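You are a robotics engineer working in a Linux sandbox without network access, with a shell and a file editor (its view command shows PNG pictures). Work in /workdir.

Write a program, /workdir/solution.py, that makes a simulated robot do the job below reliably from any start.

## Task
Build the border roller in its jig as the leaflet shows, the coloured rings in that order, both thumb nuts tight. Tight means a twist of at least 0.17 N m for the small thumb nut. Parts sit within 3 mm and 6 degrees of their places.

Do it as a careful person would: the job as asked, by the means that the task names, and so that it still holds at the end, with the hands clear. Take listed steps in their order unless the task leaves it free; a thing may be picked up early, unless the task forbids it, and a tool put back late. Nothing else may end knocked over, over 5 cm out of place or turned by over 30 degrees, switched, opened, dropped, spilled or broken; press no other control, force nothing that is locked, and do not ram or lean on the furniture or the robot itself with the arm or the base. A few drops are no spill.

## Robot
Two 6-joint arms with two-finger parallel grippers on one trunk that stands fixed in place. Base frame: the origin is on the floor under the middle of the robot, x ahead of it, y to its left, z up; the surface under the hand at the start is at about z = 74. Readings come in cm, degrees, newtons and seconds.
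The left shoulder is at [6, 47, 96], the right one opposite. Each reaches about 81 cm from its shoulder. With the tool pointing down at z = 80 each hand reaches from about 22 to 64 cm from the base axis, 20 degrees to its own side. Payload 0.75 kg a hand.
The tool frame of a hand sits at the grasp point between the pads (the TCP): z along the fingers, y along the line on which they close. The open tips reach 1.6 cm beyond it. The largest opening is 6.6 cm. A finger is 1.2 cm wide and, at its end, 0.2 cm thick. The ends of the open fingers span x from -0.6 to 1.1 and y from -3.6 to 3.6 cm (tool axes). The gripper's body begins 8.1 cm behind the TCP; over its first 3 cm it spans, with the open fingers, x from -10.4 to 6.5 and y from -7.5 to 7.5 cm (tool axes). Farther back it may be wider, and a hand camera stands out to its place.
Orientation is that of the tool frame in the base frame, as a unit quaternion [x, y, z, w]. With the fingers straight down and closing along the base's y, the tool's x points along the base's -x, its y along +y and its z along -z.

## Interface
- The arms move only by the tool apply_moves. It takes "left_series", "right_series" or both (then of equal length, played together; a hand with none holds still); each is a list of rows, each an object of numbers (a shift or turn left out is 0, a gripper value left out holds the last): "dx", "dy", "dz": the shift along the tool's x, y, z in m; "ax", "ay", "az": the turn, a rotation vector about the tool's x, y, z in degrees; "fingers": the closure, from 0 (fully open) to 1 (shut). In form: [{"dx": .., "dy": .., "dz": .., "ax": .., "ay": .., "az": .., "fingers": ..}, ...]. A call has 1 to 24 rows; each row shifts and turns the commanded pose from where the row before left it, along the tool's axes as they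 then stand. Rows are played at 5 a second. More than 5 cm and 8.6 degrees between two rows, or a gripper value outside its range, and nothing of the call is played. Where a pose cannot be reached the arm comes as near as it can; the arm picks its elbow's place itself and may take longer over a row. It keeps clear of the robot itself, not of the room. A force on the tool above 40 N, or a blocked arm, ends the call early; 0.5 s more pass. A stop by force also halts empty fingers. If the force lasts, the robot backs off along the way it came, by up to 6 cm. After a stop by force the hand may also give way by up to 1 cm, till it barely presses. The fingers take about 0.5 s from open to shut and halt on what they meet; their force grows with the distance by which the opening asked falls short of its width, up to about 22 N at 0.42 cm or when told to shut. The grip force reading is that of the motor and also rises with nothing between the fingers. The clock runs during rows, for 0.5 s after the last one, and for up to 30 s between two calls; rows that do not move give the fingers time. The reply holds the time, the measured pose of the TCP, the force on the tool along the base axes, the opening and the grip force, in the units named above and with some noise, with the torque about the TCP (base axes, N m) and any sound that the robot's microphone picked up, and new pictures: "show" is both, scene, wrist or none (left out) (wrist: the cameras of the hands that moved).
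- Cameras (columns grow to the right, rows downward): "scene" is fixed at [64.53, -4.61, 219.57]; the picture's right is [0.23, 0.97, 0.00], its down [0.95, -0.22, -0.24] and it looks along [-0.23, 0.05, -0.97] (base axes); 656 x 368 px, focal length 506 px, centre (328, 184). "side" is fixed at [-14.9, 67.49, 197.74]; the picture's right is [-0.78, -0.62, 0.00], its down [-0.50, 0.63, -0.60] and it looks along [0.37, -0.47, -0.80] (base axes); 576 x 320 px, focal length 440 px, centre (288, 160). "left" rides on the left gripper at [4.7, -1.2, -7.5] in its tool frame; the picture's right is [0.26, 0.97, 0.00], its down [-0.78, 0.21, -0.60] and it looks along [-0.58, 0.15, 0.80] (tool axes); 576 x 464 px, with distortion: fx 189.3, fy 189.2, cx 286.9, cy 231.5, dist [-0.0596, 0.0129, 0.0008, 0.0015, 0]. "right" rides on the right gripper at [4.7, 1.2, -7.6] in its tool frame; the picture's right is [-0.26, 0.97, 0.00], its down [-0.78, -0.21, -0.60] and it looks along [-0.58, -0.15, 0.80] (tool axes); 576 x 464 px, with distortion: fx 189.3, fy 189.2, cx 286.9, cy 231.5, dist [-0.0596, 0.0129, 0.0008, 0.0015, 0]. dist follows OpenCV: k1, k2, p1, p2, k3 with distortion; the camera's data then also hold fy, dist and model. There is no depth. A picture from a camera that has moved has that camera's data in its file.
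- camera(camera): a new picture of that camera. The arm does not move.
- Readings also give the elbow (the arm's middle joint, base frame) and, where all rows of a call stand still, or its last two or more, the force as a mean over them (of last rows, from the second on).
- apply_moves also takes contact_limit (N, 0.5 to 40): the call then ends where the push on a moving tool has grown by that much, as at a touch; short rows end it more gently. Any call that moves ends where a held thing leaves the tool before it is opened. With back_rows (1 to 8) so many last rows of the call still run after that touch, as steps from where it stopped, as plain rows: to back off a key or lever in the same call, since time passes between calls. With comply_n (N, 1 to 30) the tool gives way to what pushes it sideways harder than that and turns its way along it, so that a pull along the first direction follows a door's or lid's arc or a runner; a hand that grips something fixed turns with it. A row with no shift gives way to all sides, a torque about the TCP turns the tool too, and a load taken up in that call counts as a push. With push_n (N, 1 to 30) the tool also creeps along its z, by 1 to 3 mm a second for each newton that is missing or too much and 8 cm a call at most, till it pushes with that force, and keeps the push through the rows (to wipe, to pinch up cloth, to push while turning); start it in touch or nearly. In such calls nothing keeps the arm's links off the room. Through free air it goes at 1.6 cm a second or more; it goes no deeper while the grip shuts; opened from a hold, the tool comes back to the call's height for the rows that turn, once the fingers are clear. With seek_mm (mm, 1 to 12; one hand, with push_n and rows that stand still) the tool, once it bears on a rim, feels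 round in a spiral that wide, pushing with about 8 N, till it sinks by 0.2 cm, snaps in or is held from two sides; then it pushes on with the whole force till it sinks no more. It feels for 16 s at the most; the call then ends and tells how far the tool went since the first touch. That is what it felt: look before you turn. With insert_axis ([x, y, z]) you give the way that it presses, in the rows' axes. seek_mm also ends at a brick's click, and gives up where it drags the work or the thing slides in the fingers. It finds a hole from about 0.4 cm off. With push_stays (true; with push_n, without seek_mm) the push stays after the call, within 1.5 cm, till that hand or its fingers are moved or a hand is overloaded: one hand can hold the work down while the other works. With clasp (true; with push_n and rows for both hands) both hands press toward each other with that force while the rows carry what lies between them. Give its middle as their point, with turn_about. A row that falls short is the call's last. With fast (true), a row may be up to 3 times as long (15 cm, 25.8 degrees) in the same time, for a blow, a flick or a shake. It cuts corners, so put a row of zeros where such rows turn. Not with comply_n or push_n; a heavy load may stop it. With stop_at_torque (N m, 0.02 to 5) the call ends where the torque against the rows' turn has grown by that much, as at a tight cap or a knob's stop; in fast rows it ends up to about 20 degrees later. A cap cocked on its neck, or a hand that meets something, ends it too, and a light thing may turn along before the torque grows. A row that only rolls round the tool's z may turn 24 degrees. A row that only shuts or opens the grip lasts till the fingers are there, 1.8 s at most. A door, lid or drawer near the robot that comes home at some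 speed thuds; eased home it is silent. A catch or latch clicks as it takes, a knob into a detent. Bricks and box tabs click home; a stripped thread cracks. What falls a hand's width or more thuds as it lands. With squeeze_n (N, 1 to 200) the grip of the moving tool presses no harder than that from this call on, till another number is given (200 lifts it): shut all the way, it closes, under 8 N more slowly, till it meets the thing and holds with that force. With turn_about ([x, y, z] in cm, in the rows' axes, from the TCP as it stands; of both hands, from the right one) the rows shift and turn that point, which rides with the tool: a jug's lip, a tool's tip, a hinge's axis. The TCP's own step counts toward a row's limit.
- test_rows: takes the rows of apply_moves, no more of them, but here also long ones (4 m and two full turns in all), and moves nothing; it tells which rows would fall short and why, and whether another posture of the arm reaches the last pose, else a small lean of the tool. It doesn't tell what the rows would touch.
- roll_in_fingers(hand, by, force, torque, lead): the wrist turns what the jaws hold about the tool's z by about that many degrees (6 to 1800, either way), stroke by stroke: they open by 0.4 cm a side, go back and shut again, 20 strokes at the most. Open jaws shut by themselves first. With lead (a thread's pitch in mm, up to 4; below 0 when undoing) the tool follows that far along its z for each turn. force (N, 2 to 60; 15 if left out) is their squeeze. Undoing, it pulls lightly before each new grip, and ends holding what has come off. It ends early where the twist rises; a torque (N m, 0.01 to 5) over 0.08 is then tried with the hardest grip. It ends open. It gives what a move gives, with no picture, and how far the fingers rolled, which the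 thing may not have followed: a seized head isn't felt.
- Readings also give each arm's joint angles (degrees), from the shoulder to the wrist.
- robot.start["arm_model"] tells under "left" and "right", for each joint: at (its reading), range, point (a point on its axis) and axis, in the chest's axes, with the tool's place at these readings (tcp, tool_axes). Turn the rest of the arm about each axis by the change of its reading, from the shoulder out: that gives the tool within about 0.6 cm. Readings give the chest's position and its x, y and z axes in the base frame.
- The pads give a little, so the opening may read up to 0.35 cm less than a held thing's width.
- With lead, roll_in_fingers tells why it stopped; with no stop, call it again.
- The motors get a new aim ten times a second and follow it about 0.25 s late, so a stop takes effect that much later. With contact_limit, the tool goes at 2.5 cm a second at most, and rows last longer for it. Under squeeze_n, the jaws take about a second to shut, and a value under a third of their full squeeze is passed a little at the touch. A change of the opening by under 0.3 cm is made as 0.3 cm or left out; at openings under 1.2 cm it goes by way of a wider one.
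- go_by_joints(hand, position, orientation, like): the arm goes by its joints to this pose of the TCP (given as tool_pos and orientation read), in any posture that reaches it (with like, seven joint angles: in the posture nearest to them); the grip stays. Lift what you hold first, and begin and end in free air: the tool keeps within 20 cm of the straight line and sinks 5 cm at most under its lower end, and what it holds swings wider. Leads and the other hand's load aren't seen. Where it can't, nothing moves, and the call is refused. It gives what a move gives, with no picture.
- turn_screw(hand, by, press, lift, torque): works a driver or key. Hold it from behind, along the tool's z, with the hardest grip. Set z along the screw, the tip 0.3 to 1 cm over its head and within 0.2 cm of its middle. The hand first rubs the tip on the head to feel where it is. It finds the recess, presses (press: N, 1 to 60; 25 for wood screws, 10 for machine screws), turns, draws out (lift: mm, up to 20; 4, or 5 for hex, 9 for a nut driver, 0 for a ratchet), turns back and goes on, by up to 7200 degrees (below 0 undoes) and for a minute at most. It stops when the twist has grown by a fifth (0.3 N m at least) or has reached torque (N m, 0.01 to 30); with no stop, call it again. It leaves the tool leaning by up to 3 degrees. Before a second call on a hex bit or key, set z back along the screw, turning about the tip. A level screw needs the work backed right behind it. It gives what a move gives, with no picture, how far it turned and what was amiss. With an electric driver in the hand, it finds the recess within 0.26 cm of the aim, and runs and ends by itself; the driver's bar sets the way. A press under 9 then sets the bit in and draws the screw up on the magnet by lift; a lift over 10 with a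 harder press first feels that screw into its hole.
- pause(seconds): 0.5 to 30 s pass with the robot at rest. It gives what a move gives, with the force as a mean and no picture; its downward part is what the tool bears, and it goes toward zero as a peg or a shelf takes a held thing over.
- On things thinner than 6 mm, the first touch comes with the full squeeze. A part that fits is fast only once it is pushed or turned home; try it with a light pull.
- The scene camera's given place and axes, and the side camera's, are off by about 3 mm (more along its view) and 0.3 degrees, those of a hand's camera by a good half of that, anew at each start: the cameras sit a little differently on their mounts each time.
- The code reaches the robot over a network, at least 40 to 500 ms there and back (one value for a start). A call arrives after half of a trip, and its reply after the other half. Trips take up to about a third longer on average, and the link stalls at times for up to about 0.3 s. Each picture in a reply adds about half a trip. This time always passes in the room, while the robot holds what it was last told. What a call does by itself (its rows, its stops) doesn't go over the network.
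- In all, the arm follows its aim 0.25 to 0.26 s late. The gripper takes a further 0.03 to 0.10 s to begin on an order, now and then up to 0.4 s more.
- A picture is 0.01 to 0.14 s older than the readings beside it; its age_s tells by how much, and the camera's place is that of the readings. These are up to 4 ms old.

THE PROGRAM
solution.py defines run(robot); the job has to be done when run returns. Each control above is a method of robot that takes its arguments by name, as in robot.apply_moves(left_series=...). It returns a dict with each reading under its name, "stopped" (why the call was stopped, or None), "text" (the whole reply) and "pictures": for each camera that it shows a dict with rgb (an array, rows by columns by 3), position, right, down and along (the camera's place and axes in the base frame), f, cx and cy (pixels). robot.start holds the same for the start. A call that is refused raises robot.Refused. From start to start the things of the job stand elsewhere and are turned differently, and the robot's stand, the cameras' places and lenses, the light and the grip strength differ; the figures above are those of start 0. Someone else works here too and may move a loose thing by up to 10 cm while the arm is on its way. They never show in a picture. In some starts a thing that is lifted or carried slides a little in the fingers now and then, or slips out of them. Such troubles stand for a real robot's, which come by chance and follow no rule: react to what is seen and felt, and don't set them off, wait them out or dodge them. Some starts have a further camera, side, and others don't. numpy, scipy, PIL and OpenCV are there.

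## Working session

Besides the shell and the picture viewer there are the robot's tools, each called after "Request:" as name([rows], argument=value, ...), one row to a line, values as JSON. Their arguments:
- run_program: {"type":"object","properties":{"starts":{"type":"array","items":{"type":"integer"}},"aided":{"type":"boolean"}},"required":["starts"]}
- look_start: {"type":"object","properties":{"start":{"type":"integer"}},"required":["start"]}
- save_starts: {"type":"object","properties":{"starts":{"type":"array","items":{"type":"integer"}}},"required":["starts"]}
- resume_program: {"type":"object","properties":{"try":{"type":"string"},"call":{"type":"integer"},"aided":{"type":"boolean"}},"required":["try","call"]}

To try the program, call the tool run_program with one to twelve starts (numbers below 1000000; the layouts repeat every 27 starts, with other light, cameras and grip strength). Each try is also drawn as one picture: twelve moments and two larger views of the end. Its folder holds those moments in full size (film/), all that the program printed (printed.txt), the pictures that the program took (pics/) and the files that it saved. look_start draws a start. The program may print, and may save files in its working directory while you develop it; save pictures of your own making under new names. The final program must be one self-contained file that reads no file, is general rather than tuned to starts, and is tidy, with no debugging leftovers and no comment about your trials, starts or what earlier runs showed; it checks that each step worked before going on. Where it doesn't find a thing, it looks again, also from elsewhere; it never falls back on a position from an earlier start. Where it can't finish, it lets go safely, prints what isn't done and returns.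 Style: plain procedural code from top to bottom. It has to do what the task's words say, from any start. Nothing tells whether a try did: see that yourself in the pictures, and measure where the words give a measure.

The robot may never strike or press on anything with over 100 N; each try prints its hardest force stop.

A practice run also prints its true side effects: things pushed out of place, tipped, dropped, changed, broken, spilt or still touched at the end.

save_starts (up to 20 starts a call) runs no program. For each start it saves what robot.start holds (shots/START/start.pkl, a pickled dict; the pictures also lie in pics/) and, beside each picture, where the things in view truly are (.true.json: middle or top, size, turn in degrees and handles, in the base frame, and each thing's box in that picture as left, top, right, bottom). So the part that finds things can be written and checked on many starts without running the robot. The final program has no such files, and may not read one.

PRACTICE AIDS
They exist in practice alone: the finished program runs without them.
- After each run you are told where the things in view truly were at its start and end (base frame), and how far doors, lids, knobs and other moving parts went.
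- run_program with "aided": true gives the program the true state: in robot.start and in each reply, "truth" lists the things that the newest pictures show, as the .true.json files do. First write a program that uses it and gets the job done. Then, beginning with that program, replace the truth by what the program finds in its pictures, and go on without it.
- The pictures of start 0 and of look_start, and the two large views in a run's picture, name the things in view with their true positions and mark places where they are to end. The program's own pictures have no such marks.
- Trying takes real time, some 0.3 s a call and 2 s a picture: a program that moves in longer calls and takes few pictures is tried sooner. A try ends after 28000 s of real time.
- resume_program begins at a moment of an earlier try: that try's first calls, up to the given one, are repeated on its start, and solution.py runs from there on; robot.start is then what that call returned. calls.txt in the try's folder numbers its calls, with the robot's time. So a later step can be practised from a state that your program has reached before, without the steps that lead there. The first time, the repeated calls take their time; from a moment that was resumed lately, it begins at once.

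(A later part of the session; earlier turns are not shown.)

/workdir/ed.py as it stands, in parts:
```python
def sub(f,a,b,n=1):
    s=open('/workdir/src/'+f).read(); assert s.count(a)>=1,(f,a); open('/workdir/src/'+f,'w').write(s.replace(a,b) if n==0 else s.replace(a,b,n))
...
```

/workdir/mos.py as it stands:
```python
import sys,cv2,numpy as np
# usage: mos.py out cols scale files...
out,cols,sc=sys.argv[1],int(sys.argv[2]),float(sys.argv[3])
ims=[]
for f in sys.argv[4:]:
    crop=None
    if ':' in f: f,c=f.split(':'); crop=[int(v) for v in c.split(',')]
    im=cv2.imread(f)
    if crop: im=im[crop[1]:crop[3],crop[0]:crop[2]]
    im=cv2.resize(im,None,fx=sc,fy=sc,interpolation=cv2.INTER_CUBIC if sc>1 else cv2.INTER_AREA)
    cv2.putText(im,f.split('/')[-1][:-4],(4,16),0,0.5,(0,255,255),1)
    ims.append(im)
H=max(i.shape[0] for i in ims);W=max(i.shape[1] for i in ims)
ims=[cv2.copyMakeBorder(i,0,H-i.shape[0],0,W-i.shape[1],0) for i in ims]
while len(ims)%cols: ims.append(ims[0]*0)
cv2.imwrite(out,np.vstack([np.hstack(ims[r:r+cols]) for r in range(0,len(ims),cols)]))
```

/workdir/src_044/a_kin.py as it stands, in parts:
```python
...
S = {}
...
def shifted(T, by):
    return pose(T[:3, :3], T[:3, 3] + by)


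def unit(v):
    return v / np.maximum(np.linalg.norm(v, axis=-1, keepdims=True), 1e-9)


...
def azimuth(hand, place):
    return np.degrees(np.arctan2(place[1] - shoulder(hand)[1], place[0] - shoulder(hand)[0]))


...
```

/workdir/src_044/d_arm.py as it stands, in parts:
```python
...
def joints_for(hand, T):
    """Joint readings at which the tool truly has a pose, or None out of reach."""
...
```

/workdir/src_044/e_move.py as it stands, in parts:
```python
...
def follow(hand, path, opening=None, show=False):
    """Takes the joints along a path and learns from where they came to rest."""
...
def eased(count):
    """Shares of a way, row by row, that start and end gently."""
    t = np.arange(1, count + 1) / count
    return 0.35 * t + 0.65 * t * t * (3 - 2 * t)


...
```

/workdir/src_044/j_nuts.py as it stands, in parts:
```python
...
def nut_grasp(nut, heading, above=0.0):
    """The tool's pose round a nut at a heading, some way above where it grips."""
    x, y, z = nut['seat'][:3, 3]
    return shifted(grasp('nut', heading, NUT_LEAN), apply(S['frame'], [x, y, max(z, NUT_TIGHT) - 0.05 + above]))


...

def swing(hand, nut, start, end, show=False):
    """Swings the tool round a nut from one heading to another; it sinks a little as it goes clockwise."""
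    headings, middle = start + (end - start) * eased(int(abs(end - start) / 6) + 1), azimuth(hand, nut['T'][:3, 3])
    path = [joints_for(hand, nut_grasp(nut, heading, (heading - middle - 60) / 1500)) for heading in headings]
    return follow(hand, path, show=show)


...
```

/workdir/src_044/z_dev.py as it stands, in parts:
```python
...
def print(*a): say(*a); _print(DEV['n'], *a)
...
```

View /workdir/v/a.png

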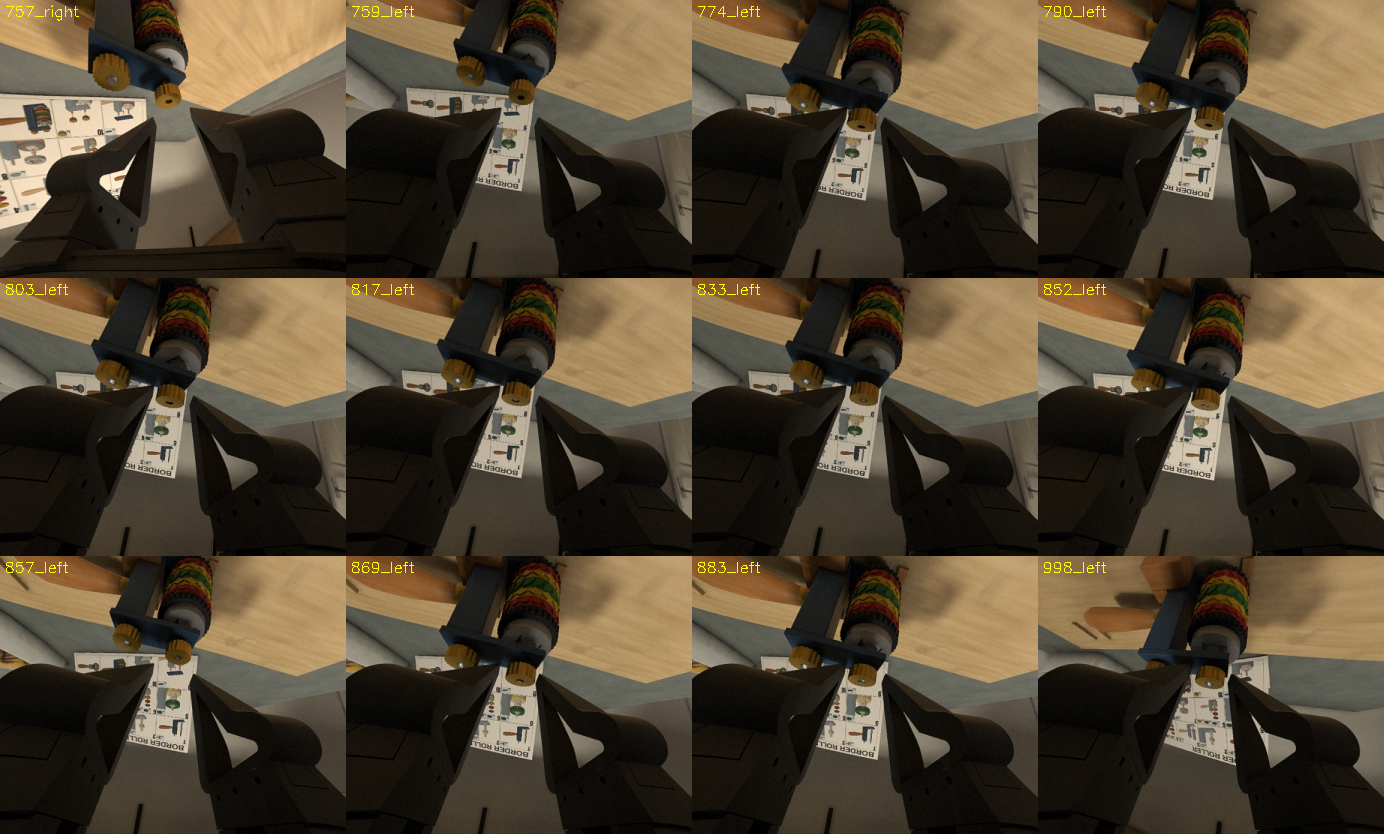

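```bash
cd /workdir; awk '$2>1090 && $2<1345' runs/044_start58/calls.txt | awk '{printf "%s:%d ", $1,$2} END{print ""}' | fold -w 220; ls runs/044_start58/pics | grep png | tail -90 | tr '\n' ' '; echo; grep -c "missed the nut" runs/03[39]_*/dev.txt runs/04[04]_*/printed.txt | grep -v ":0"; cat src/x_exp.py | head -50; python - <<'E'
import glob,re,numpy as np
for f in sorted(glob.glob('/workdir/runs/03[39]_*/dev.txt')):
    out=[];cur=None
    for l in open(f):
        if ' CP ' in l:
            if cur: out.append(cur)
            cur=[] if 'tighten' in l or 'fit the nut' in l else None
        if cur is not None and ' jig ' in l: cur.append(np.array(re.findall(r'-?\d+\.\d*',l.split('jig')[1])[:2],float))
    if cur: out.append(cur)
    print(f.split('/')[-2],[np.round(c[-1]-c[0],1).tolist() for c in out if len(c)>6])
E
```

```text
552:1091 553:1095 554:1097 555:1098 556:1099 557:1100 558:1102 559:1104 560:1105 561:1106 562:1107 563:1109 564:1111 565:1117 566:1117 567:1118 568:1120 569:1121 570:1122 571:1123 572:1124 573:1125 574:1126 575:1127 576:
1128 577:1130 578:1132 579:1135 580:1138 581:1141 582:1145 583:1146 584:1148 585:1149 586:1150 587:1151 588:1152 589:1153 590:1154 591:1155 592:1157 593:1160 594:1164 595:1167 596:1171 597:1175 598:1178 599:1182 600:1185
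 601:1189 602:1192 603:1196 604:1199 605:1203 606:1206 607:1210 608:1213 609:1217 610:1220 611:1224 612:1227 613:1231 614:1234 615:1238 616:1241 617:1245 618:1248 619:1251 620:1255 621:1262 622:1263 623:1265 624:1266 625
:1268 626:1269 627:1270 628:1270 629:1271 630:1273 631:1274 632:1280 633:1281 634:1283 635:1284 636:1284 637:1285 638:1288 639:1295 640:1296 641:1301 642:1302 643:1304 644:1306 645:1307 646:1308 647:1309 648:1310 649:131
1 650:1315 651:1317 652:1318 653:1319 654:1320 655:1321 656:1322 657:1323 658:1324 659:1326 660:1327 661:1328 662:1329 663:1330 664:1331 665:1331 666:1333 667:1333 668:1334 669:1336 670:1337 671:1342 672:1343 
396_right.png 398_right.png 400_right.png 402_right.png 410_right.png 411_right.png 420_right.png 423_right.png 425_right.png 427_right.png 435_right.png 436_right.png 445_right.png 454_right.png 457_right.png 458_right.png 473_right.png 488_right.png 500_right.png 513_right.png 526_right.png 538_right.png 551_right.png 563_right.png 578_right.png 592_right.png 606_right.png 612_right.png 617_right.png 620_right.png 622_right.png 632_right.png 633_right.png 634_right.png 635_right.png 636_right.png 638_right.png 648_right.png 649_right.png 650_right.png 651_right.png 652_right.png 653_right.png 654_right.png 655_right.png 656_right.png 657_right.png 658_right.png 659_right.png 660_right.png 661_right.png 662_right.png 663_right.png 664_right.png 666_right.png 667_right.png 668_right.png 669_right.png 670_right.png 671_right.png 672_right.png 673_right.png 674_right.png 675_right.png 676_right.png 677_right.png 679_right.png 687_right.png 689_right.png 695_right.png 698_left.png 700_left.png 706_left.png 707_left.png 716_left.png 724_left.png 727_left.png 728_left.png 744_left.png 758_left.png 771_left.png 783_left.png 795_left.png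 808_left.png 820_left.png 836_left.png 851_left.png 866_left.png 879_left.png 886_left.png 
runs/040_start28/printed.txt:1
runs/040_start36/printed.txt:1
runs/040_start43/printed.txt:1
runs/044_start50/printed.txt:1
runs/044_start57/printed.txt:1
runs/044_start58/printed.txt:2
runs/044_start66/printed.txt:1
runs/044_start67/printed.txt:2
VARIANTS = {
 'G': dict(tilt=20, off=0.3, h=0.28, over=0.15, L=False),
 'H': dict(tilt=20, off=0.3, h=0.28, over=0.15, L=True),
 'I': dict(tilt=15, off=0.3, h=0.22, over=0.15, L=False),
 'J': dict(tilt=24, off=0.3, h=0.34, over=0.2, L=False),
 'K': dict(tilt=10, off=0.15, h=0.08, over=0.1, L=False),
}
def hook2(hand, edge, tilt, off, h, over, L):
    goal = target(hand, edge)
    low = max((goal[:3, :3] @ rot(EZ, turn) @ EX for turn in range(45, 360, 90)), key=lambda way: way @ S['frame'][:3, 1])
    side = np.cross(EZ, low)
    side = side * np.sign(side @ S['frame'][:3, 1])
    def tipped(degrees, along, height, across=0):
        return nudged(goal, np.r_[along * low + across * side + height * EZ, degrees * np.cross(EZ, low)])
    def at():
        m = between(goal, held_pose(hand)); return '%.2f %.2f %.2f' % (m[:3] @ low, m[:3] @ side, m[2])
    align(hand, tipped(tilt, off, h + 0.45), 0.1, 1.5, 4)
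    S[hand]['touching'] = True
    steer(hand, [tipped(tilt, off, h)], 0.2); o = [at()]
    steer(hand, [tipped(tilt, (off - over) / 2, h, -(off + over) / 2)] * L + [tipped(tilt, -over, h)], 0.2); o.append(at())
    steer(hand, [tipped(7, -over, -0.1)], 0.2); o.append(at())
    steer(hand, [tipped(0, -over / 2, -0.4), tipped(0, 0, -0.65)], 0.2); o.append(at())
    if 0.1 < edge - level_of(hand) < 0.5:
        take_aim(hand); dip(hand, 0.5); o.append(at())
    return ' | '.join(o) + ' low %.0f' % wrap(np.degrees(np.arctan2(low[1], low[0])) - heading_of(tool_pose(hand)) - 180)
def dev_run(robot):
    DEV['stop'] = lambda: len(fitted()) >= 2 and enough()
    try: _run(Spy(robot))
    except Enough: pass
    seed = int(abs(robot.start['left_tool_pos'][0]) * 100); rng = np.random.default_rng(seed)
    kind = ['black ring', 'red ring', 'green ring'][seed % 3]
    hand = fetch(kind); arm = S[hand]
    merit, arm['chosen'] = best_turn(hand, arm['part'], inv(arm['grip']))
    edge = CORE_TOP
    see_work(hand, travel(hand, target(hand, THREAD_TOP + 1.0) @ inv(arm['grip']), show=True))
    for name in np.concatenate([rng.permutation(list(VARIANTS)) for _ in range(5)]):
        jig, core = S['jig'], fitted('core')[0]['T']
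        text = hook2(hand, edge, **VARIANTS[name])
        ok = edge - level_of(hand) > 0.42
        lift(hand, edge + 0.4 - level_of(hand), 0.3)
        arm['touching'] = False
        merit, arm['chosen'] = best_turn(hand, arm['part'], inv(arm['grip']))
        see_work(hand, steer(hand, [target(hand, THREAD_TOP + 0.8)], 0.7, show=True))
        say('EXP', name, kind[:3], 'OK' if ok else 'no', 'slide %.2f turn %.1f' % (np.linalg.norm((S['jig'] - jig)[:2, 3]), wrap(between(core, fitted('core')[0]['T'])[5], 90)), text)
033_start0 []
033_start16 [[0.0, 0.0], [-0.0, -0.0]]
033_start17 [[0.0, 0.1], [-0.0, 0.0]]
033_start18 [[0.0, 0.0], [0.1, -0.0]]
033_start19 [[-0.0, 0.0], [-0.1, 0.0]]
033_start21 [[0.4, 0.3], [-0.0, 0.1]]
033_start23 [[0.0, 0.0], [0.1, -0.1]]
033_start24 [[0.0, -0.0], [0.1, -0.1]]
033_start25 [[0.5, 0.6], [0.2, -0.3]]
033_start5 [[0.2, 0.2], [-0.0, -0.0]]
033_start6 [[0.1, -0.0], [0.0, 0.0]]
033_start7 [[0.1, 0.1], [0.1, 0.1]]
039_start26 [[0.0, 0.0], [-0.1, -0.1]]
039_start27 [[-0.0, 0.0], [-0.0, 0.0]]
039_start29 [[0.0, 0.0], [-0.0, -0.0]]
039_start30 [[0.0, 0.0]]
039_start31 [[0.2, 0.2], [-0.0, 0.0]]
039_start35 [[0.1, 0.2], [-0.0, 0.0]]
039_start37 [[0.0, -0.0], [-0.0, 0.0]]
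039_start39 [[0.0, 0.1], [0.0, -0.0]]
039_start40 [[0.1, 0.1], [0.0, -0.0]]
039_start42 [[0.3, 0.4], [0.3, -0.4]]
039_start47 [[0.1, 0.0], [0.0, -0.0]]
039_start49 [[0.0, 0.1], [0.4, -0.2]]
```

```bash
cd /workdir; diff src_039 src_040 -x 'x_*' -x 'z_*' | cut -c1-170; cd runs/044_start58/pics; python /workdir/mos.py /workdir/v/a.png 4 1.1 620_right.png:130,60,430,300 622_right.png:130,60,430,300 632_right.png:130,60,430,300 636_right.png:130,60,430,300 638_right.png:130,60,430,300 648_right.png:130,60,430,300 687_right.png:130,60,430,300 689_right.png:130,60,430,300
```

```text
diff -x 'x_*' -x 'z_*' src_039/a_kin.py src_040/a_kin.py
0a1,6
> """Builds the border roller in its jig and tightens both thumb nuts.
> 
> The hand cameras first measure the arms' own errors against the board and find the parts by colour and outline.
> Each part is then taken, measured in the fingers, threaded on in the leaflet's order and checked on its seat.
> Lengths are in cm and angles in degrees; poses are 4 x 4 matrices in the base frame unless told otherwise.
> """
3d8
< import numpy as np
4a10
> import numpy as np
14a21
> # What is known during a run: the robot, the poses of board, jig and frame, the parts, and the state of each arm.
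133d139
< 
diff -x 'x_*' -x 'z_*' src_039/b_edge.py src_040/b_edge.py
1a2
> 
162d162
< 
diff -x 'x_*' -x 'z_*' src_039/c_see.py src_040/c_see.py
1a2
> 
6c7,8
<     return {'shapes': shapes, 'radius': radius, 'height': height, 'hole': 1.3, 'width': 2 * radius, 'period': 90, 'tone': tone, 'count': count}
---
>     return {'shapes': shapes, 'radius': radius, 'height': height, 'hole': 1.3, 'width': 2 * radius,
>             'period': 90, 'tone': tone, 'count': count}
11c13,14
<     return {'shapes': shapes, 'radius': radius, 'height': height, 'hole': bore, 'width': 2 * radius, 'period': 0, 'tone': tone, 'count': 2}
---
>     return {'shapes': shapes, 'radius': radius, 'height': height, 'hole': bore, 'width': 2 * radius,
>             'period': 0, 'tone': tone, 'count': 2}
26,27c29,32
<     'side plate': {'shapes': [box((-1.5, 1.5), (-3.8, 3.8), (0, 0.6))] + [cylinder(0.355, (0, 0.6), (0, y), hole=True) for y in (-2.37, 2.37)],
<                    'radius': 1.7, 'height': 0.6, 'hole': 0.0, 'width': 3.0, 'period': 180, 'tone': (-1.8, 0.2, -0.55, 0.60, 0.17), 'count': 1},
---
>     'side plate': {'shapes': [box((-1.5, 1.5), (-3.8, 3.8), (0, 0.6))]
>                    + [cylinder(0.355, (0, 0.6), (0, y), hole=True) for y in (-2.37, 2.37)],
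>                    'radius': 1.7, 'height': 0.6, 'hole': 0.0, 'width': 3.0, 'period': 180,
>                    'tone': (-1.8, 0.2, -0.55, 0.60, 0.17), 'count': 1},
31a37
> TABLE = 74.0
44,45c50,51
< FRAME = [box((-1.49, 1.49), (-5.99, -3.52), (0, SHOULDER)), box((-1.49, 1.49), (-3.52, 1.5), (0, BASE)), cylinder(0.495, (BASE, SHOULDER)),
<          cylinder(0.28, (SHOULDER, THREAD_TOP)), cylinder(0.28, (SHOULDER, THREAD_TOP), STUD)]
---
> FRAME = [box((-1.49, 1.49), (-5.99, -3.52), (0, SHOULDER)), box((-1.49, 1.49), (-3.52, 1.5), (0, BASE)),
>          cylinder(0.495, (BASE, SHOULDER)), cylinder(0.28, (SHOULDER, THREAD_TOP)), cylinder(0.28, (SHOULDER, THREAD_TOP), STUD)]
187c193,195
<         heights = (0, PLATE_REST) if kind == 'side plate' else (0, BOARD_THICK * np.sign(beyond)) if abs(beyond) < 0.6 and not tipped else (0,)
---
>         heights = (0, BOARD_THICK * np.sign(beyond)) if abs(beyond) < 0.6 and not tipped else (0,)
>         if kind == 'side plate':
>             heights = (0, PLATE_REST)
232c240,241
<     for T in [*known] + [lying(kind, xy, heading, tilt) for tilt in FALLEN_TILTS.get(kind, (25, 90)) for heading in range(0, 360, 10)]:
---
>     guesses = [lying(kind, xy, heading, tilt) for tilt in FALLEN_TILTS.get(kind, (25, 90)) for heading in range(0, 360, 10)]
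>     for T in [*known] + guesses:
269c278
< def find_board(view, table):
---
> def find_board(view):
277c286
<         points = lattice(pose(rot(EZ, yaw), (46, 0, table + BOARD_THICK)), (40, 70), step)
---
>         points = lattice(pose(rot(EZ, yaw), (46, 0, TABLE + BOARD_THICK)), (40, 70), step)
337c346,347
<     fits = [fit_fallen(closest_views(views, xy), kind, xy, bodies()) for xy in spots if overhang(xy) < 7 and closest_views(views, xy)]
---
>     spots = [xy for xy in spots if overhang(xy) < 7 and closest_views(views, xy)]
>     fits = [fit_fallen(closest_views(views, xy), kind, xy, bodies()) for xy in spots]
diff -x 'x_*' -x 'z_*' src_039/d_arm.py src_040/d_arm.py
1a2
> 
6,7c7,8
< FINGER = np.array([(x, y, z) for x, z, thick in [(-0.3, 1.75, 0.4), (1.0, 1.75, 0.4), (3.2, -5.2, 2.5), (3.2, -8, 2.5), (-1.3, -8, 2.5), (-1.3, -5.8, 2.5)]
<                    for y in (-0.1, thick)])
---
> FINGER_PROFILE = [(-0.3, 1.75, 0.4), (1.0, 1.75, 0.4), (3.2, -5.2, 2.5), (3.2, -8, 2.5), (-1.3, -8, 2.5), (-1.3, -5.8, 2.5)]
> FINGER = np.array([(x, y, z) for x, z, thick in FINGER_PROFILE for y in (-0.1, thick)])
25c26,27
<     return errors[:6] + np.array([0, errors[6] * (wrist - 45), errors[7] * (wrist - elbow - 25), 0, errors[8] * (tool - wrist), 0]) / 10
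---
>     bends = errors[6:9] * [wrist - 45, wrist - elbow - 25, tool - wrist] / 10
>     return errors[:6] + np.array([0, bends[0], bends[1], 0, bends[2], 0])
61a64
>     """The picture of a hand's camera in a reply, with the camera's true pose and the fingers that stand in its view."""
73,74c76,77
<     corners = BOARD_HALF * [[1, 1], [-1, 1], [-1, -1], [1, -1], [1, 1]]
<     flat = np.concatenate([np.linspace(a, b, int(np.linalg.norm(b - a)))[1:-1] for a, b in zip(corners, corners[1:])])
---
>     loop = BOARD_HALF * [[1, 1], [-1, 1], [-1, -1], [1, -1], [1, 1]]
>     flat = np.concatenate([np.linspace(a, b, int(np.linalg.norm(b - a)))[1:-1] for a, b in zip(loop, loop[1:])])
diff -x 'x_*' -x 'z_*' src_039/e_move.py src_040/e_move.py
1a2
> 
32,33c33,34
<         note(S['robot'].go_by_joints(hand=hand, position=T[:3, 3].tolist(), orientation=Rotation.from_matrix(T[:3, :3]).as_quat().tolist(),
<                                      like=np.insert(arm['aim'], 2, 0).tolist()))
---
>         note(S['robot'].go_by_joints(hand=hand, position=T[:3, 3].tolist(), like=np.insert(arm['aim'], 2, 0).tolist(),
>                                      orientation=Rotation.from_matrix(T[:3, :3]).as_quat().tolist()))
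195a197,203
> def raised(hand, T, level, back):
>     """A tool pose brought up to a level and drawn back toward the shoulder, unless it is that high already."""
>     if T[2, 3] >= level:
>         return T
>     return shifted(T, (level - T[2, 3]) * EZ + back * unit((shoulder(hand) - T[:3, 3]) * [1, 1, 0]))
> 
> 
202,203c210,211
<     def room(pose_):
<         return min(clearance(pieces, pose_, points), height_over_board(pieces, pose_) + 0.5)
---
>     def room(P):
>         return min(clearance(pieces, P, points), height_over_board(pieces, P) + 0.5)
208c216
<             tops = [shifted(P, max(level - P[2, 3], 0) * EZ + back * (level > P[2, 3]) * unit((shoulder(hand) - P[:3, 3]) * [1, 1, 0])) for P in (here, T)]
---
>             tops = [raised(hand, P, level, back) for P in (here, T)]
diff -x 'x_*' -x 'z_*' src_039/f_survey.py src_040/f_survey.py
1a2
> 
5c6,7
< LOOKOUTS = [(-12, 30, -15, 0), (-1, 28, -40, 25), (-2, 21, -80, 10), (-13, 14, -10, 0), (-4, 10, -15, 25), (-9, 3, -65, 15), (0, 6, -50, 30)]
---
> LOOKOUTS = [(-12, 30, -15, 0), (-1, 28, -40, 25), (-2, 21, -80, 10), (-13, 14, -10, 0), (-4, 10, -15, 25),
>             (-9, 3, -65, 15), (0, 6, -50, 30)]
17a20,23
> def parked(hand):
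>     return abs(tool_pose(hand)[1, 3]) > 45
> 
> 
21c27
<     if abs(tool_pose(other)[1, 3]) < 45:
---
>     if not parked(other):
25,27c31,40
< def scene_view():
<     picture = S['robot'].camera(camera='scene')['pictures']['scene']
<     return make_view(picture, camera_pose(picture))
---
> def locate_board():
>     """Parks both hands and gives the board's pose from the scene camera or, failing that, from the side."""
>     for hand in SIDE:
>         park(hand)
>     for camera in 2 * [name for name in ('scene', 'side') if name in S['robot'].start['pictures']]:
>         picture = S['robot'].camera(camera=camera)['pictures'][camera]
>         T = find_board(make_view(picture, camera_pose(picture)))
>         if T is not None:
>             return T
>     raise Trouble('the board is not to be seen')
75d87
<     x, y, _ = apply(inv(S['board']), place)
77c89,90
<         views += look_round(hand, [(x - 10 * np.cos(np.radians(heading)), side * (y - 10 * np.sin(np.radians(heading))), side * heading, 0)])
---
>         x, y, _ = apply(inv(S['board']), place) - 10 * rot(EZ, heading) @ EX
>         views += look_round(hand, [(x, side * y, side * heading, 0)])
95,101c108
<         park(hand)
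<     for _ in range(3):
<         S['board'] = find_board(scene_view(), 74.0)
<         if S['board'] is not None:
<             break
<     else:
<         raise Trouble('the board is not to be seen')
---
>     S['board'] = locate_board()
diff -x 'x_*' -x 'z_*' src_039/g_work.py src_040/g_work.py
5,6c5,6
< ORDER = ['bush', 'core', 'black ring', 'red ring', 'yellow ring', 'green ring', 'yellow ring', 'red ring', 'black ring', 'end disc', 'bush',
<          'side plate', 'nut', 'nut']
---
> ORDER = ['bush', 'core', 'black ring', 'red ring', 'yellow ring', 'green ring', 'yellow ring', 'red ring', 'black ring',
>          'end disc', 'bush', 'side plate', 'nut', 'nut']
94c94,95
<                 blocks = [np.c_[J[:, :3], J[:, 3:] + np.radians(np.cross((T - at)[:3, 3], J[:, :3]))] * (i <= k) for i, (_, at) in enumerate(stages)]
---
>                 blocks = [np.c_[J[:, :3], J[:, 3:] + np.radians(np.cross((T - at)[:3, 3], J[:, :3]))] * (i <= k)
>                           for i, (_, at) in enumerate(stages)]
97c98,99
<         step = robust_step(J, offset, weight * share, np.concatenate([between(guess, at) for guess, (_, at) in zip(guesses, stages)]), spread, reach)
---
>         gone = np.concatenate([between(guess, at) for guess, (_, at) in zip(guesses, stages)])
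>         step = robust_step(J, offset, weight * share, gone, spread, reach)
137,138c139,140
<     steps = shifts(1.5, 0.1)
<     scores = sum(shift_scores(view, shapes, T, steps, bodies() + held)[0] for shapes, T in [(JIG, jig), (FRAME, frame)] + placed(fitted()))
---
>     steps, things = shifts(1.5, 0.1), [(JIG, jig), (FRAME, frame)] + placed(fitted())
>     scores = sum(shift_scores(view, shapes, T, steps, bodies() + held)[0] for shapes, T in things)
172,177c174,175
<     """Finds the board, with all that stands on it, from the scene camera."""
<     for hand in SIDE:
<         park(hand)
<     T = find_board(scene_view(), 74.0)
<     if T is None:
<         raise Trouble('the board is not to be seen')
---
>     """Finds the board anew, with all that stands on it."""
>     T = locate_board()
diff -x 'x_*' -x 'z_*' src_039/h_handle.py src_040/h_handle.py
27,28c27,29
<     spare = (q[2] - 26) / 14, (q[4] - 10) / 14, (140 - abs(q[3])) / 70, (165 - abs(q[5])) / 40, high[1] / 5, high[2] / 12, high[4] / 12
<     return min(*spare, trunk_room(hand, q) / 1.2, 1.0) - (abs(q[3]) + abs(q[5])) / 900
---
>     spare = [(q[2] - 26) / 14, (q[4] - 10) / 14, (140 - abs(q[3])) / 70, (165 - abs(q[5])) / 40,
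>              high[1] / 5, high[2] / 12, high[4] / 12, trunk_room(hand, q) / 1.2]
>     return min(*spare, 1.0) - (abs(q[3]) + abs(q[5])) / 900
57c58,59
<     options = [shifted(grasp(kind, down + 180 * (way < 0), way * lean), 0.45 * rot(EZ, down) @ EX) for way in (1, -1) for lean in range(30, 136, 3)]
---
>     options = [shifted(grasp(kind, down + 180 * (way < 0), way * lean), 0.45 * rot(EZ, down) @ EX)
>                for way in (1, -1) for lean in range(30, 136, 3)]
88c90,91
<     return max(((rate(hand, shifted(T, (low - seat[2, 3]) * EZ) @ G, THREAD_TOP + 0.8 - low, pieces, points), T) for T in options), key=lambda o: o[0])
---
>     rated = [(rate(hand, shifted(T, (low - seat[2, 3]) * EZ) @ G, THREAD_TOP + 0.8 - low, pieces, points), T) for T in options]
>     return max(rated, key=lambda o: o[0])
164c167,168
<             ways.append((max(rate(hand, T, 5, hand_pieces(wide(kind)), built) for hand, T in poses) - np.linalg.norm(way) / 40, way))
---
>             gain = max(rate(hand, T, 5, hand_pieces(wide(kind)), built) for hand, T in poses)
>             ways.append((gain - np.linalg.norm(way) / 40, way))
diff -x 'x_*' -x 'z_*' src_039/i_stack.py src_040/i_stack.py
67,68c67,68
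<     merit, low = max(((min(rate(hand, tipped(goal, way, tilt, 0, 0.2) @ inv(arm['grip']), 1, pieces, points), 0.2), way) for way in ways),
<                      key=lambda o: o[0])
---
>     rated = [(min(rate(hand, tipped(goal, way, tilt, 0, 0.2) @ inv(arm['grip']), 1, pieces, points), 0.2), way) for way in ways]
>     merit, low = max(rated, key=lambda o: o[0])
diff -x 'x_*' -x 'z_*' src_039/j_nuts.py src_040/j_nuts.py
6a7
> HARD_TWIST = 0.28
29c30,31
<     return follow(hand, [joints_for(hand, nut_grasp(nut, heading, (heading - middle - 60) / 1500)) for heading in headings], show=show)
---
>     path = [joints_for(hand, nut_grasp(nut, heading, (heading - middle - 60) / 1500)) for heading in headings]
>     return follow(hand, path, show=show)
38c40
<         if twists[-1] > TIGHT_TWIST + 0.11 or any(twist > TIGHT_TWIST for twist in twists[:-4]):
---
>         if twists[-1] > HARD_TWIST or any(twist > TIGHT_TWIST for twist in twists[:-4]):
55c57
<     """Turns a nut down stroke by stroke, till it is seen on the plate and has twice taken the twist that makes it tight."""
---
>     """Turns a nut down stroke by stroke, till it is seen on the plate and has stood two hard twists or four tight ones."""
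69c71
<         if gap < 0.15 and firm > 1:
---
>         if gap < 0.15 and firm >= 4:
82c84,85
<             turned, firm = turned + first - end, firm + (twists.max() > TIGHT_TWIST)
---
>             turned += first - end
>             firm += sum(twists.max() > twist for twist in (TIGHT_TWIST, HARD_TWIST))
diff -x 'x_*' -x 'z_*' src_039/k_main.py src_040/k_main.py
52,58c52,57
< def clear_hands():
<     """Lets go of everything and takes both hands away from the work."""
<     for step in [free_hands] + [lambda h=hand: (let_go(h), lift(h, 3), park(h)) for hand in SIDE if abs(tool_pose(hand)[1, 3]) < 45]:
<         try:
<             step()
<         except Trouble as trouble:
<             print('While clearing the hands:', trouble)
---
> def withdraw(hand):
>     """Opens a hand that is still over the work and parks it."""
>     if not parked(hand):
>         let_go(hand)
>         lift(hand, 3)
>         park(hand)
61,66c60,61
< def run(robot):
<     S.clear()
<     S.update(robot=robot, parts=[], misses=[], lost_at=None, astray=False, chance=np.random.default_rng(0))
<     for hand in SIDE:
<         S[hand] = {'errors': np.zeros(len(ERROR_SPREAD)), 'learnt': np.zeros((2, 6)), 'part': None, 'touching': False, 'shut': False}
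<     note(robot.start)
---
> def succeeds(step, *arguments):
>     """Takes a step and tells whether it went well; a fit or a plan that has no answer counts as a setback too."""
68,72c63,67
<         survey()
<     except Trouble as trouble:
<         print('Not done, because %s: %s.' % (trouble, ', '.join(still_to_do())))
<         return
<     work()
---
>         step(*arguments)
>     except (Trouble, ValueError) as trouble:
>         print('Setback:', trouble)
>         return False
>     return True
75a71
>     """Goes on step by step till the job is done or ten setbacks have come in a row."""
80,86c76,91
<         try:
<             next_step(setbacks)
<             setbacks = 0
<         except Trouble as trouble:
<             print('Setback:', trouble)
<             setbacks += 1
<     clear_hands()
---
>         setbacks = 0 if succeeds(next_step, setbacks) else setbacks + 1
>     succeeds(free_hands)
>     for hand in SIDE:
>         succeeds(withdraw, hand)
> 
> 
> def run(robot):
>     """Surveys the table, builds the roller and says what, if anything, is left undone."""
>     S.clear()
>     S.update(robot=robot, parts=[], misses=[], lost_at=None, astray=False, chance=np.random.default_rng(0))
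>     for hand in SIDE:
>         S[hand] = {'errors': np.zeros(len(ERROR_SPREAD)), 'learnt': np.zeros((2, 6)),
>                    'part': None, 'touching': False, 'shut': False}
>     note(robot.start)
>     if succeeds(survey):
>         work()
```

View /workdir/v/a.png

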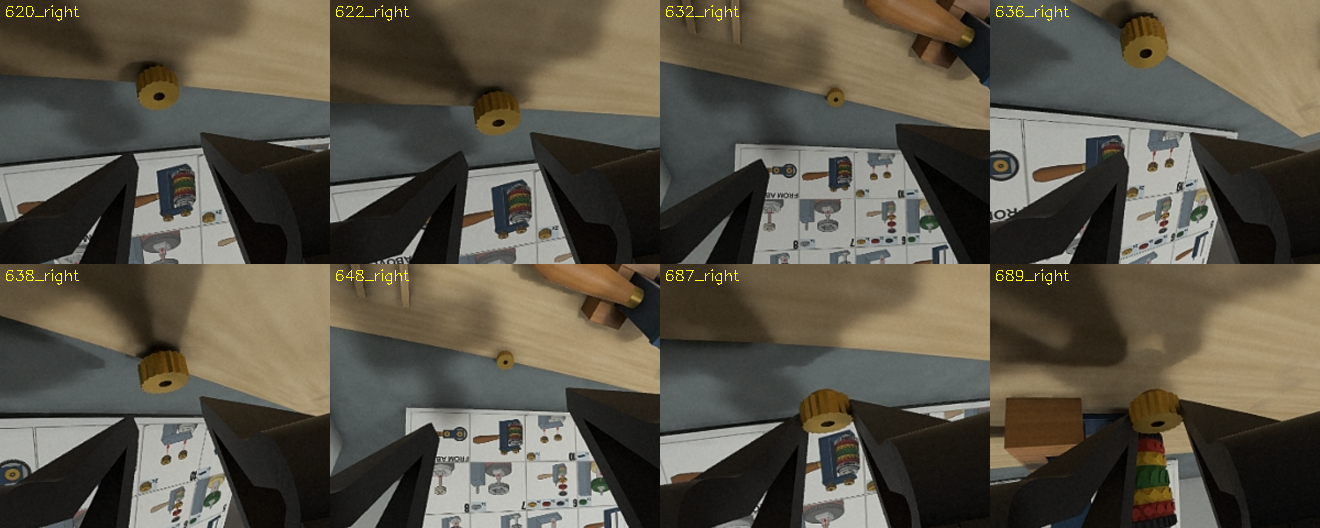

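```bash
cd /workdir; for f in runs/033_start5/solution.py runs/039_start26/solution.py solution.py; do echo "== $f"; awk '/^def take\(/,/^def put_down/' $f | head -36; done | cut -c1-150; grep -h Setback runs/03[39]_*/dev.txt | cut -c11-80 | sort | uniq -c | sort -rn | head -20
```

```text
== runs/033_start5/solution.py
def take(hand, part, G):
    """Grips a part and lifts it a little."""
    kind, arm = part['kind'], S[hand]
    use(hand)
    see_again(part, travel(hand, shifted(part['T'] @ G, (5.5 if kind == 'core' else 4.5) * EZ), wide(kind), show=True))
    take_aim(hand)
    hover = KINDS[kind]['height'] + 0.9
    see_again(part, glide(hand, shifted(part['T'] @ G, hover * EZ), show=True))
    goal = part['T'] @ G
    settle(hand, shifted(goal, hover * EZ), 0.25, 2)
    glide(hand, shifted(goal, 0.25 * EZ), 0.5)
    settle(hand, goal, 0.1)
    grip = inv(tool_pose(hand)) @ part['T']
    if np.linalg.norm((tool_pose(hand) - goal)[:3, 3]) < 0.35:
        set_fingers(hand, 0)
    if not holds(hand, kind):
        let_go(hand)
        lift(hand, 4)
        raise Trouble('the fingers missed the ' + kind)
    grip[1, 3] = 0
    if kind in ('core', 'side plate'):
        grip = grip @ pose(rot(EZ, wrap(heading_of(inv(grip)), 90)))
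    arm.update(part=part, grip=grip)
    part['state'] = 'held'
    see_held(hand, lift(hand, 3, show=True))


def put_down(hand, T):
== runs/039_start26/solution.py
def take(hand, part, G):
    """Grips a part and lifts it a little."""
    kind, arm = part['kind'], S[hand]
    use(hand)
    see_again(part, travel(hand, shifted(part['T'] @ G, (5.5 if kind == 'core' else 4.5) * EZ), wide(kind), show=True))
    take_aim(hand)
    hover = 0.9 + (KINDS[kind]['width'] / 2 + 0.45 if fallen(part['T']) else KINDS[kind]['height'])
    view = glide(hand, shifted(part['T'] @ G, hover * EZ), show=True)
    if not fallen(part['T']):
        see_again(part, view)
    goal = part['T'] @ G
    if rate(hand, goal, hover, hand_pieces(wide(kind)), obstacles(part)) <= 0:
        raise Trouble('the fingers have no room round the ' + kind)
    settle(hand, shifted(goal, hover * EZ), 0.25, 2)
    glide(hand, shifted(goal, 0.25 * EZ), 0.5)
    if (tool_pose(hand) - goal)[2, 3] < 0.65:
        settle(hand, goal, 0.1)
    grip = inv(tool_pose(hand)) @ part['T']
    if np.linalg.norm((tool_pose(hand) - goal)[:3, 3]) < 0.35:
        set_fingers(hand, 0)
    if not holds(hand, kind):
        S['misses'].append(goal)
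        let_go(hand)
        lift(hand, 4)
        if not over_seat(part):
            lose(part)
        raise Trouble('the fingers missed the ' + kind)
    grip[1, 3] = 0
    if kind in ('core', 'side plate'):
        grip = grip @ pose(rot(EZ, wrap(heading_of(inv(grip)), 90)))
    arm.update(part=part, grip=grip)
    part['state'] = 'held'
    see_held(hand, lift(hand, 3, show=True))


def put_down(hand, T):
== solution.py
def take(hand, part, G):
    """Grips a part and lifts it a little."""
    kind, arm = part['kind'], S[hand]
    use(hand)
    see_again(part, travel(hand, shifted(part['T'] @ G, (5.5 if kind == 'core' else 4.5) * EZ), wide(kind), show=True))
    take_aim(hand)
    hover = 0.9 + (KINDS[kind]['width'] / 2 + 0.45 if fallen(part['T']) else KINDS[kind]['height'])
    view = glide(hand, shifted(part['T'] @ G, hover * EZ), show=True)
    if on_head(part['T']) or not fallen(part['T']):
        see_again(part, view)
    goal = part['T'] @ G
    if rate(hand, goal, hover, hand_pieces(wide(kind)), obstacles(part)) <= 0:
        raise Trouble('the fingers have no room round the ' + kind)
    settle(hand, shifted(goal, hover * EZ), 0.25, 2)
    glide(hand, shifted(goal, 0.25 * EZ), 0.5)
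    if (tool_pose(hand) - goal)[2, 3] < 0.65:
        settle(hand, goal, 0.1)
    grip = inv(tool_pose(hand)) @ part['T']
    if np.linalg.norm((tool_pose(hand) - goal)[:3, 3]) < 0.35:
        set_fingers(hand, 0)
    if not holds(hand, kind):
        S['misses'].append(goal)
        let_go(hand)
        lift(hand, 4)
        if not over_seat(part):
            lose(part)
        raise Trouble('the fingers missed the ' + kind)
    grip[1, 3] = 0
    if kind in ('core', 'side plate'):
        grip = grip @ pose(rot(EZ, wrap(heading_of(inv(grip)), 90)))
    arm.update(part=part, grip=grip)
    part['state'] = 'held'
    see_held(hand, lift(hand, 3, show=True))


def put_down(hand, T):
      9 Setback: the core is not on the frame
      6 Setback: the nut is out of reach
      3 Setback: the nut is not on the frame
      3 Setback: the black ring is not where it was
      2 Setback: the yellow ring is not where it was
      2 Setback: the red ring is not where it was
      2 Setback: the green ring is not where it was
      2 Setback: the fingers missed the red ring
      1 Setback: the right arm did not get there: stopped in row 14 (right han
      1 Setback: the nut has slipped in the right hand
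      1 Setback: the fingers missed the green ring
      1 Setback: the fingers missed the black ring
      1 Setback: the end disc has slipped in the right hand
      1 Setback: the end disc has slipped in the left hand
      1 Setback: the core is not where it was
      1 Setback: the core has slipped in the left hand
      1 Setback: the bush is not where it was
      1 Setback: a pose is beyond the reach of the right arm
      1 Setback: a pose is beyond the reach of the left arm
```

```bash
cd /workdir; cat > /tmp/e.py <<'E'
import sys; sys.path.insert(0,'/workdir')
from ed import sub
sub('j_nuts.py','''def swing(hand, nut, start, end, show=False):
    """Swings the tool round a nut from one heading to another; it sinks a little as it goes clockwise."""
    headings, middle = start + (end - start) * eased(int(abs(end - start) / 6) + 1), azimuth(hand, nut['T'][:3, 3])
    path = [joints_for(hand, nut_grasp(nut, heading, (heading - middle - 60) / 1500)) for heading in headings]
    return follow(hand, path, show=show)
''','''def homeward(nut):
    """A small level shift toward where the jig stood at a nut's first stroke, so that the strokes don't drag the board off."""
    way = (nut.setdefault('home', S['jig']) - S['jig'])[:3, 3] * [1, 1, 0]
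    return unit(way) * min(np.linalg.norm(way) / 3, 0.3)


def swing(hand, nut, start, end, show=False):
    """Swings the tool round a nut from one heading to another; it sinks a little as it goes clockwise."""
    headings, middle = start + (end - start) * eased(int(abs(end - start) / 6) + 1), azimuth(hand, nut['T'][:3, 3])
    back = homeward(nut) * S[hand]['touching']
    path = [joints_for(hand, shifted(nut_grasp(nut, heading, (heading - middle - 60) / 1500), back)) for heading in headings]
    return follow(hand, path, show=show)
''')
E
python /tmp/e.py; ./build.sh; awk 'length>132' src/[a-k]_*.py
```

```text
(no output)
```

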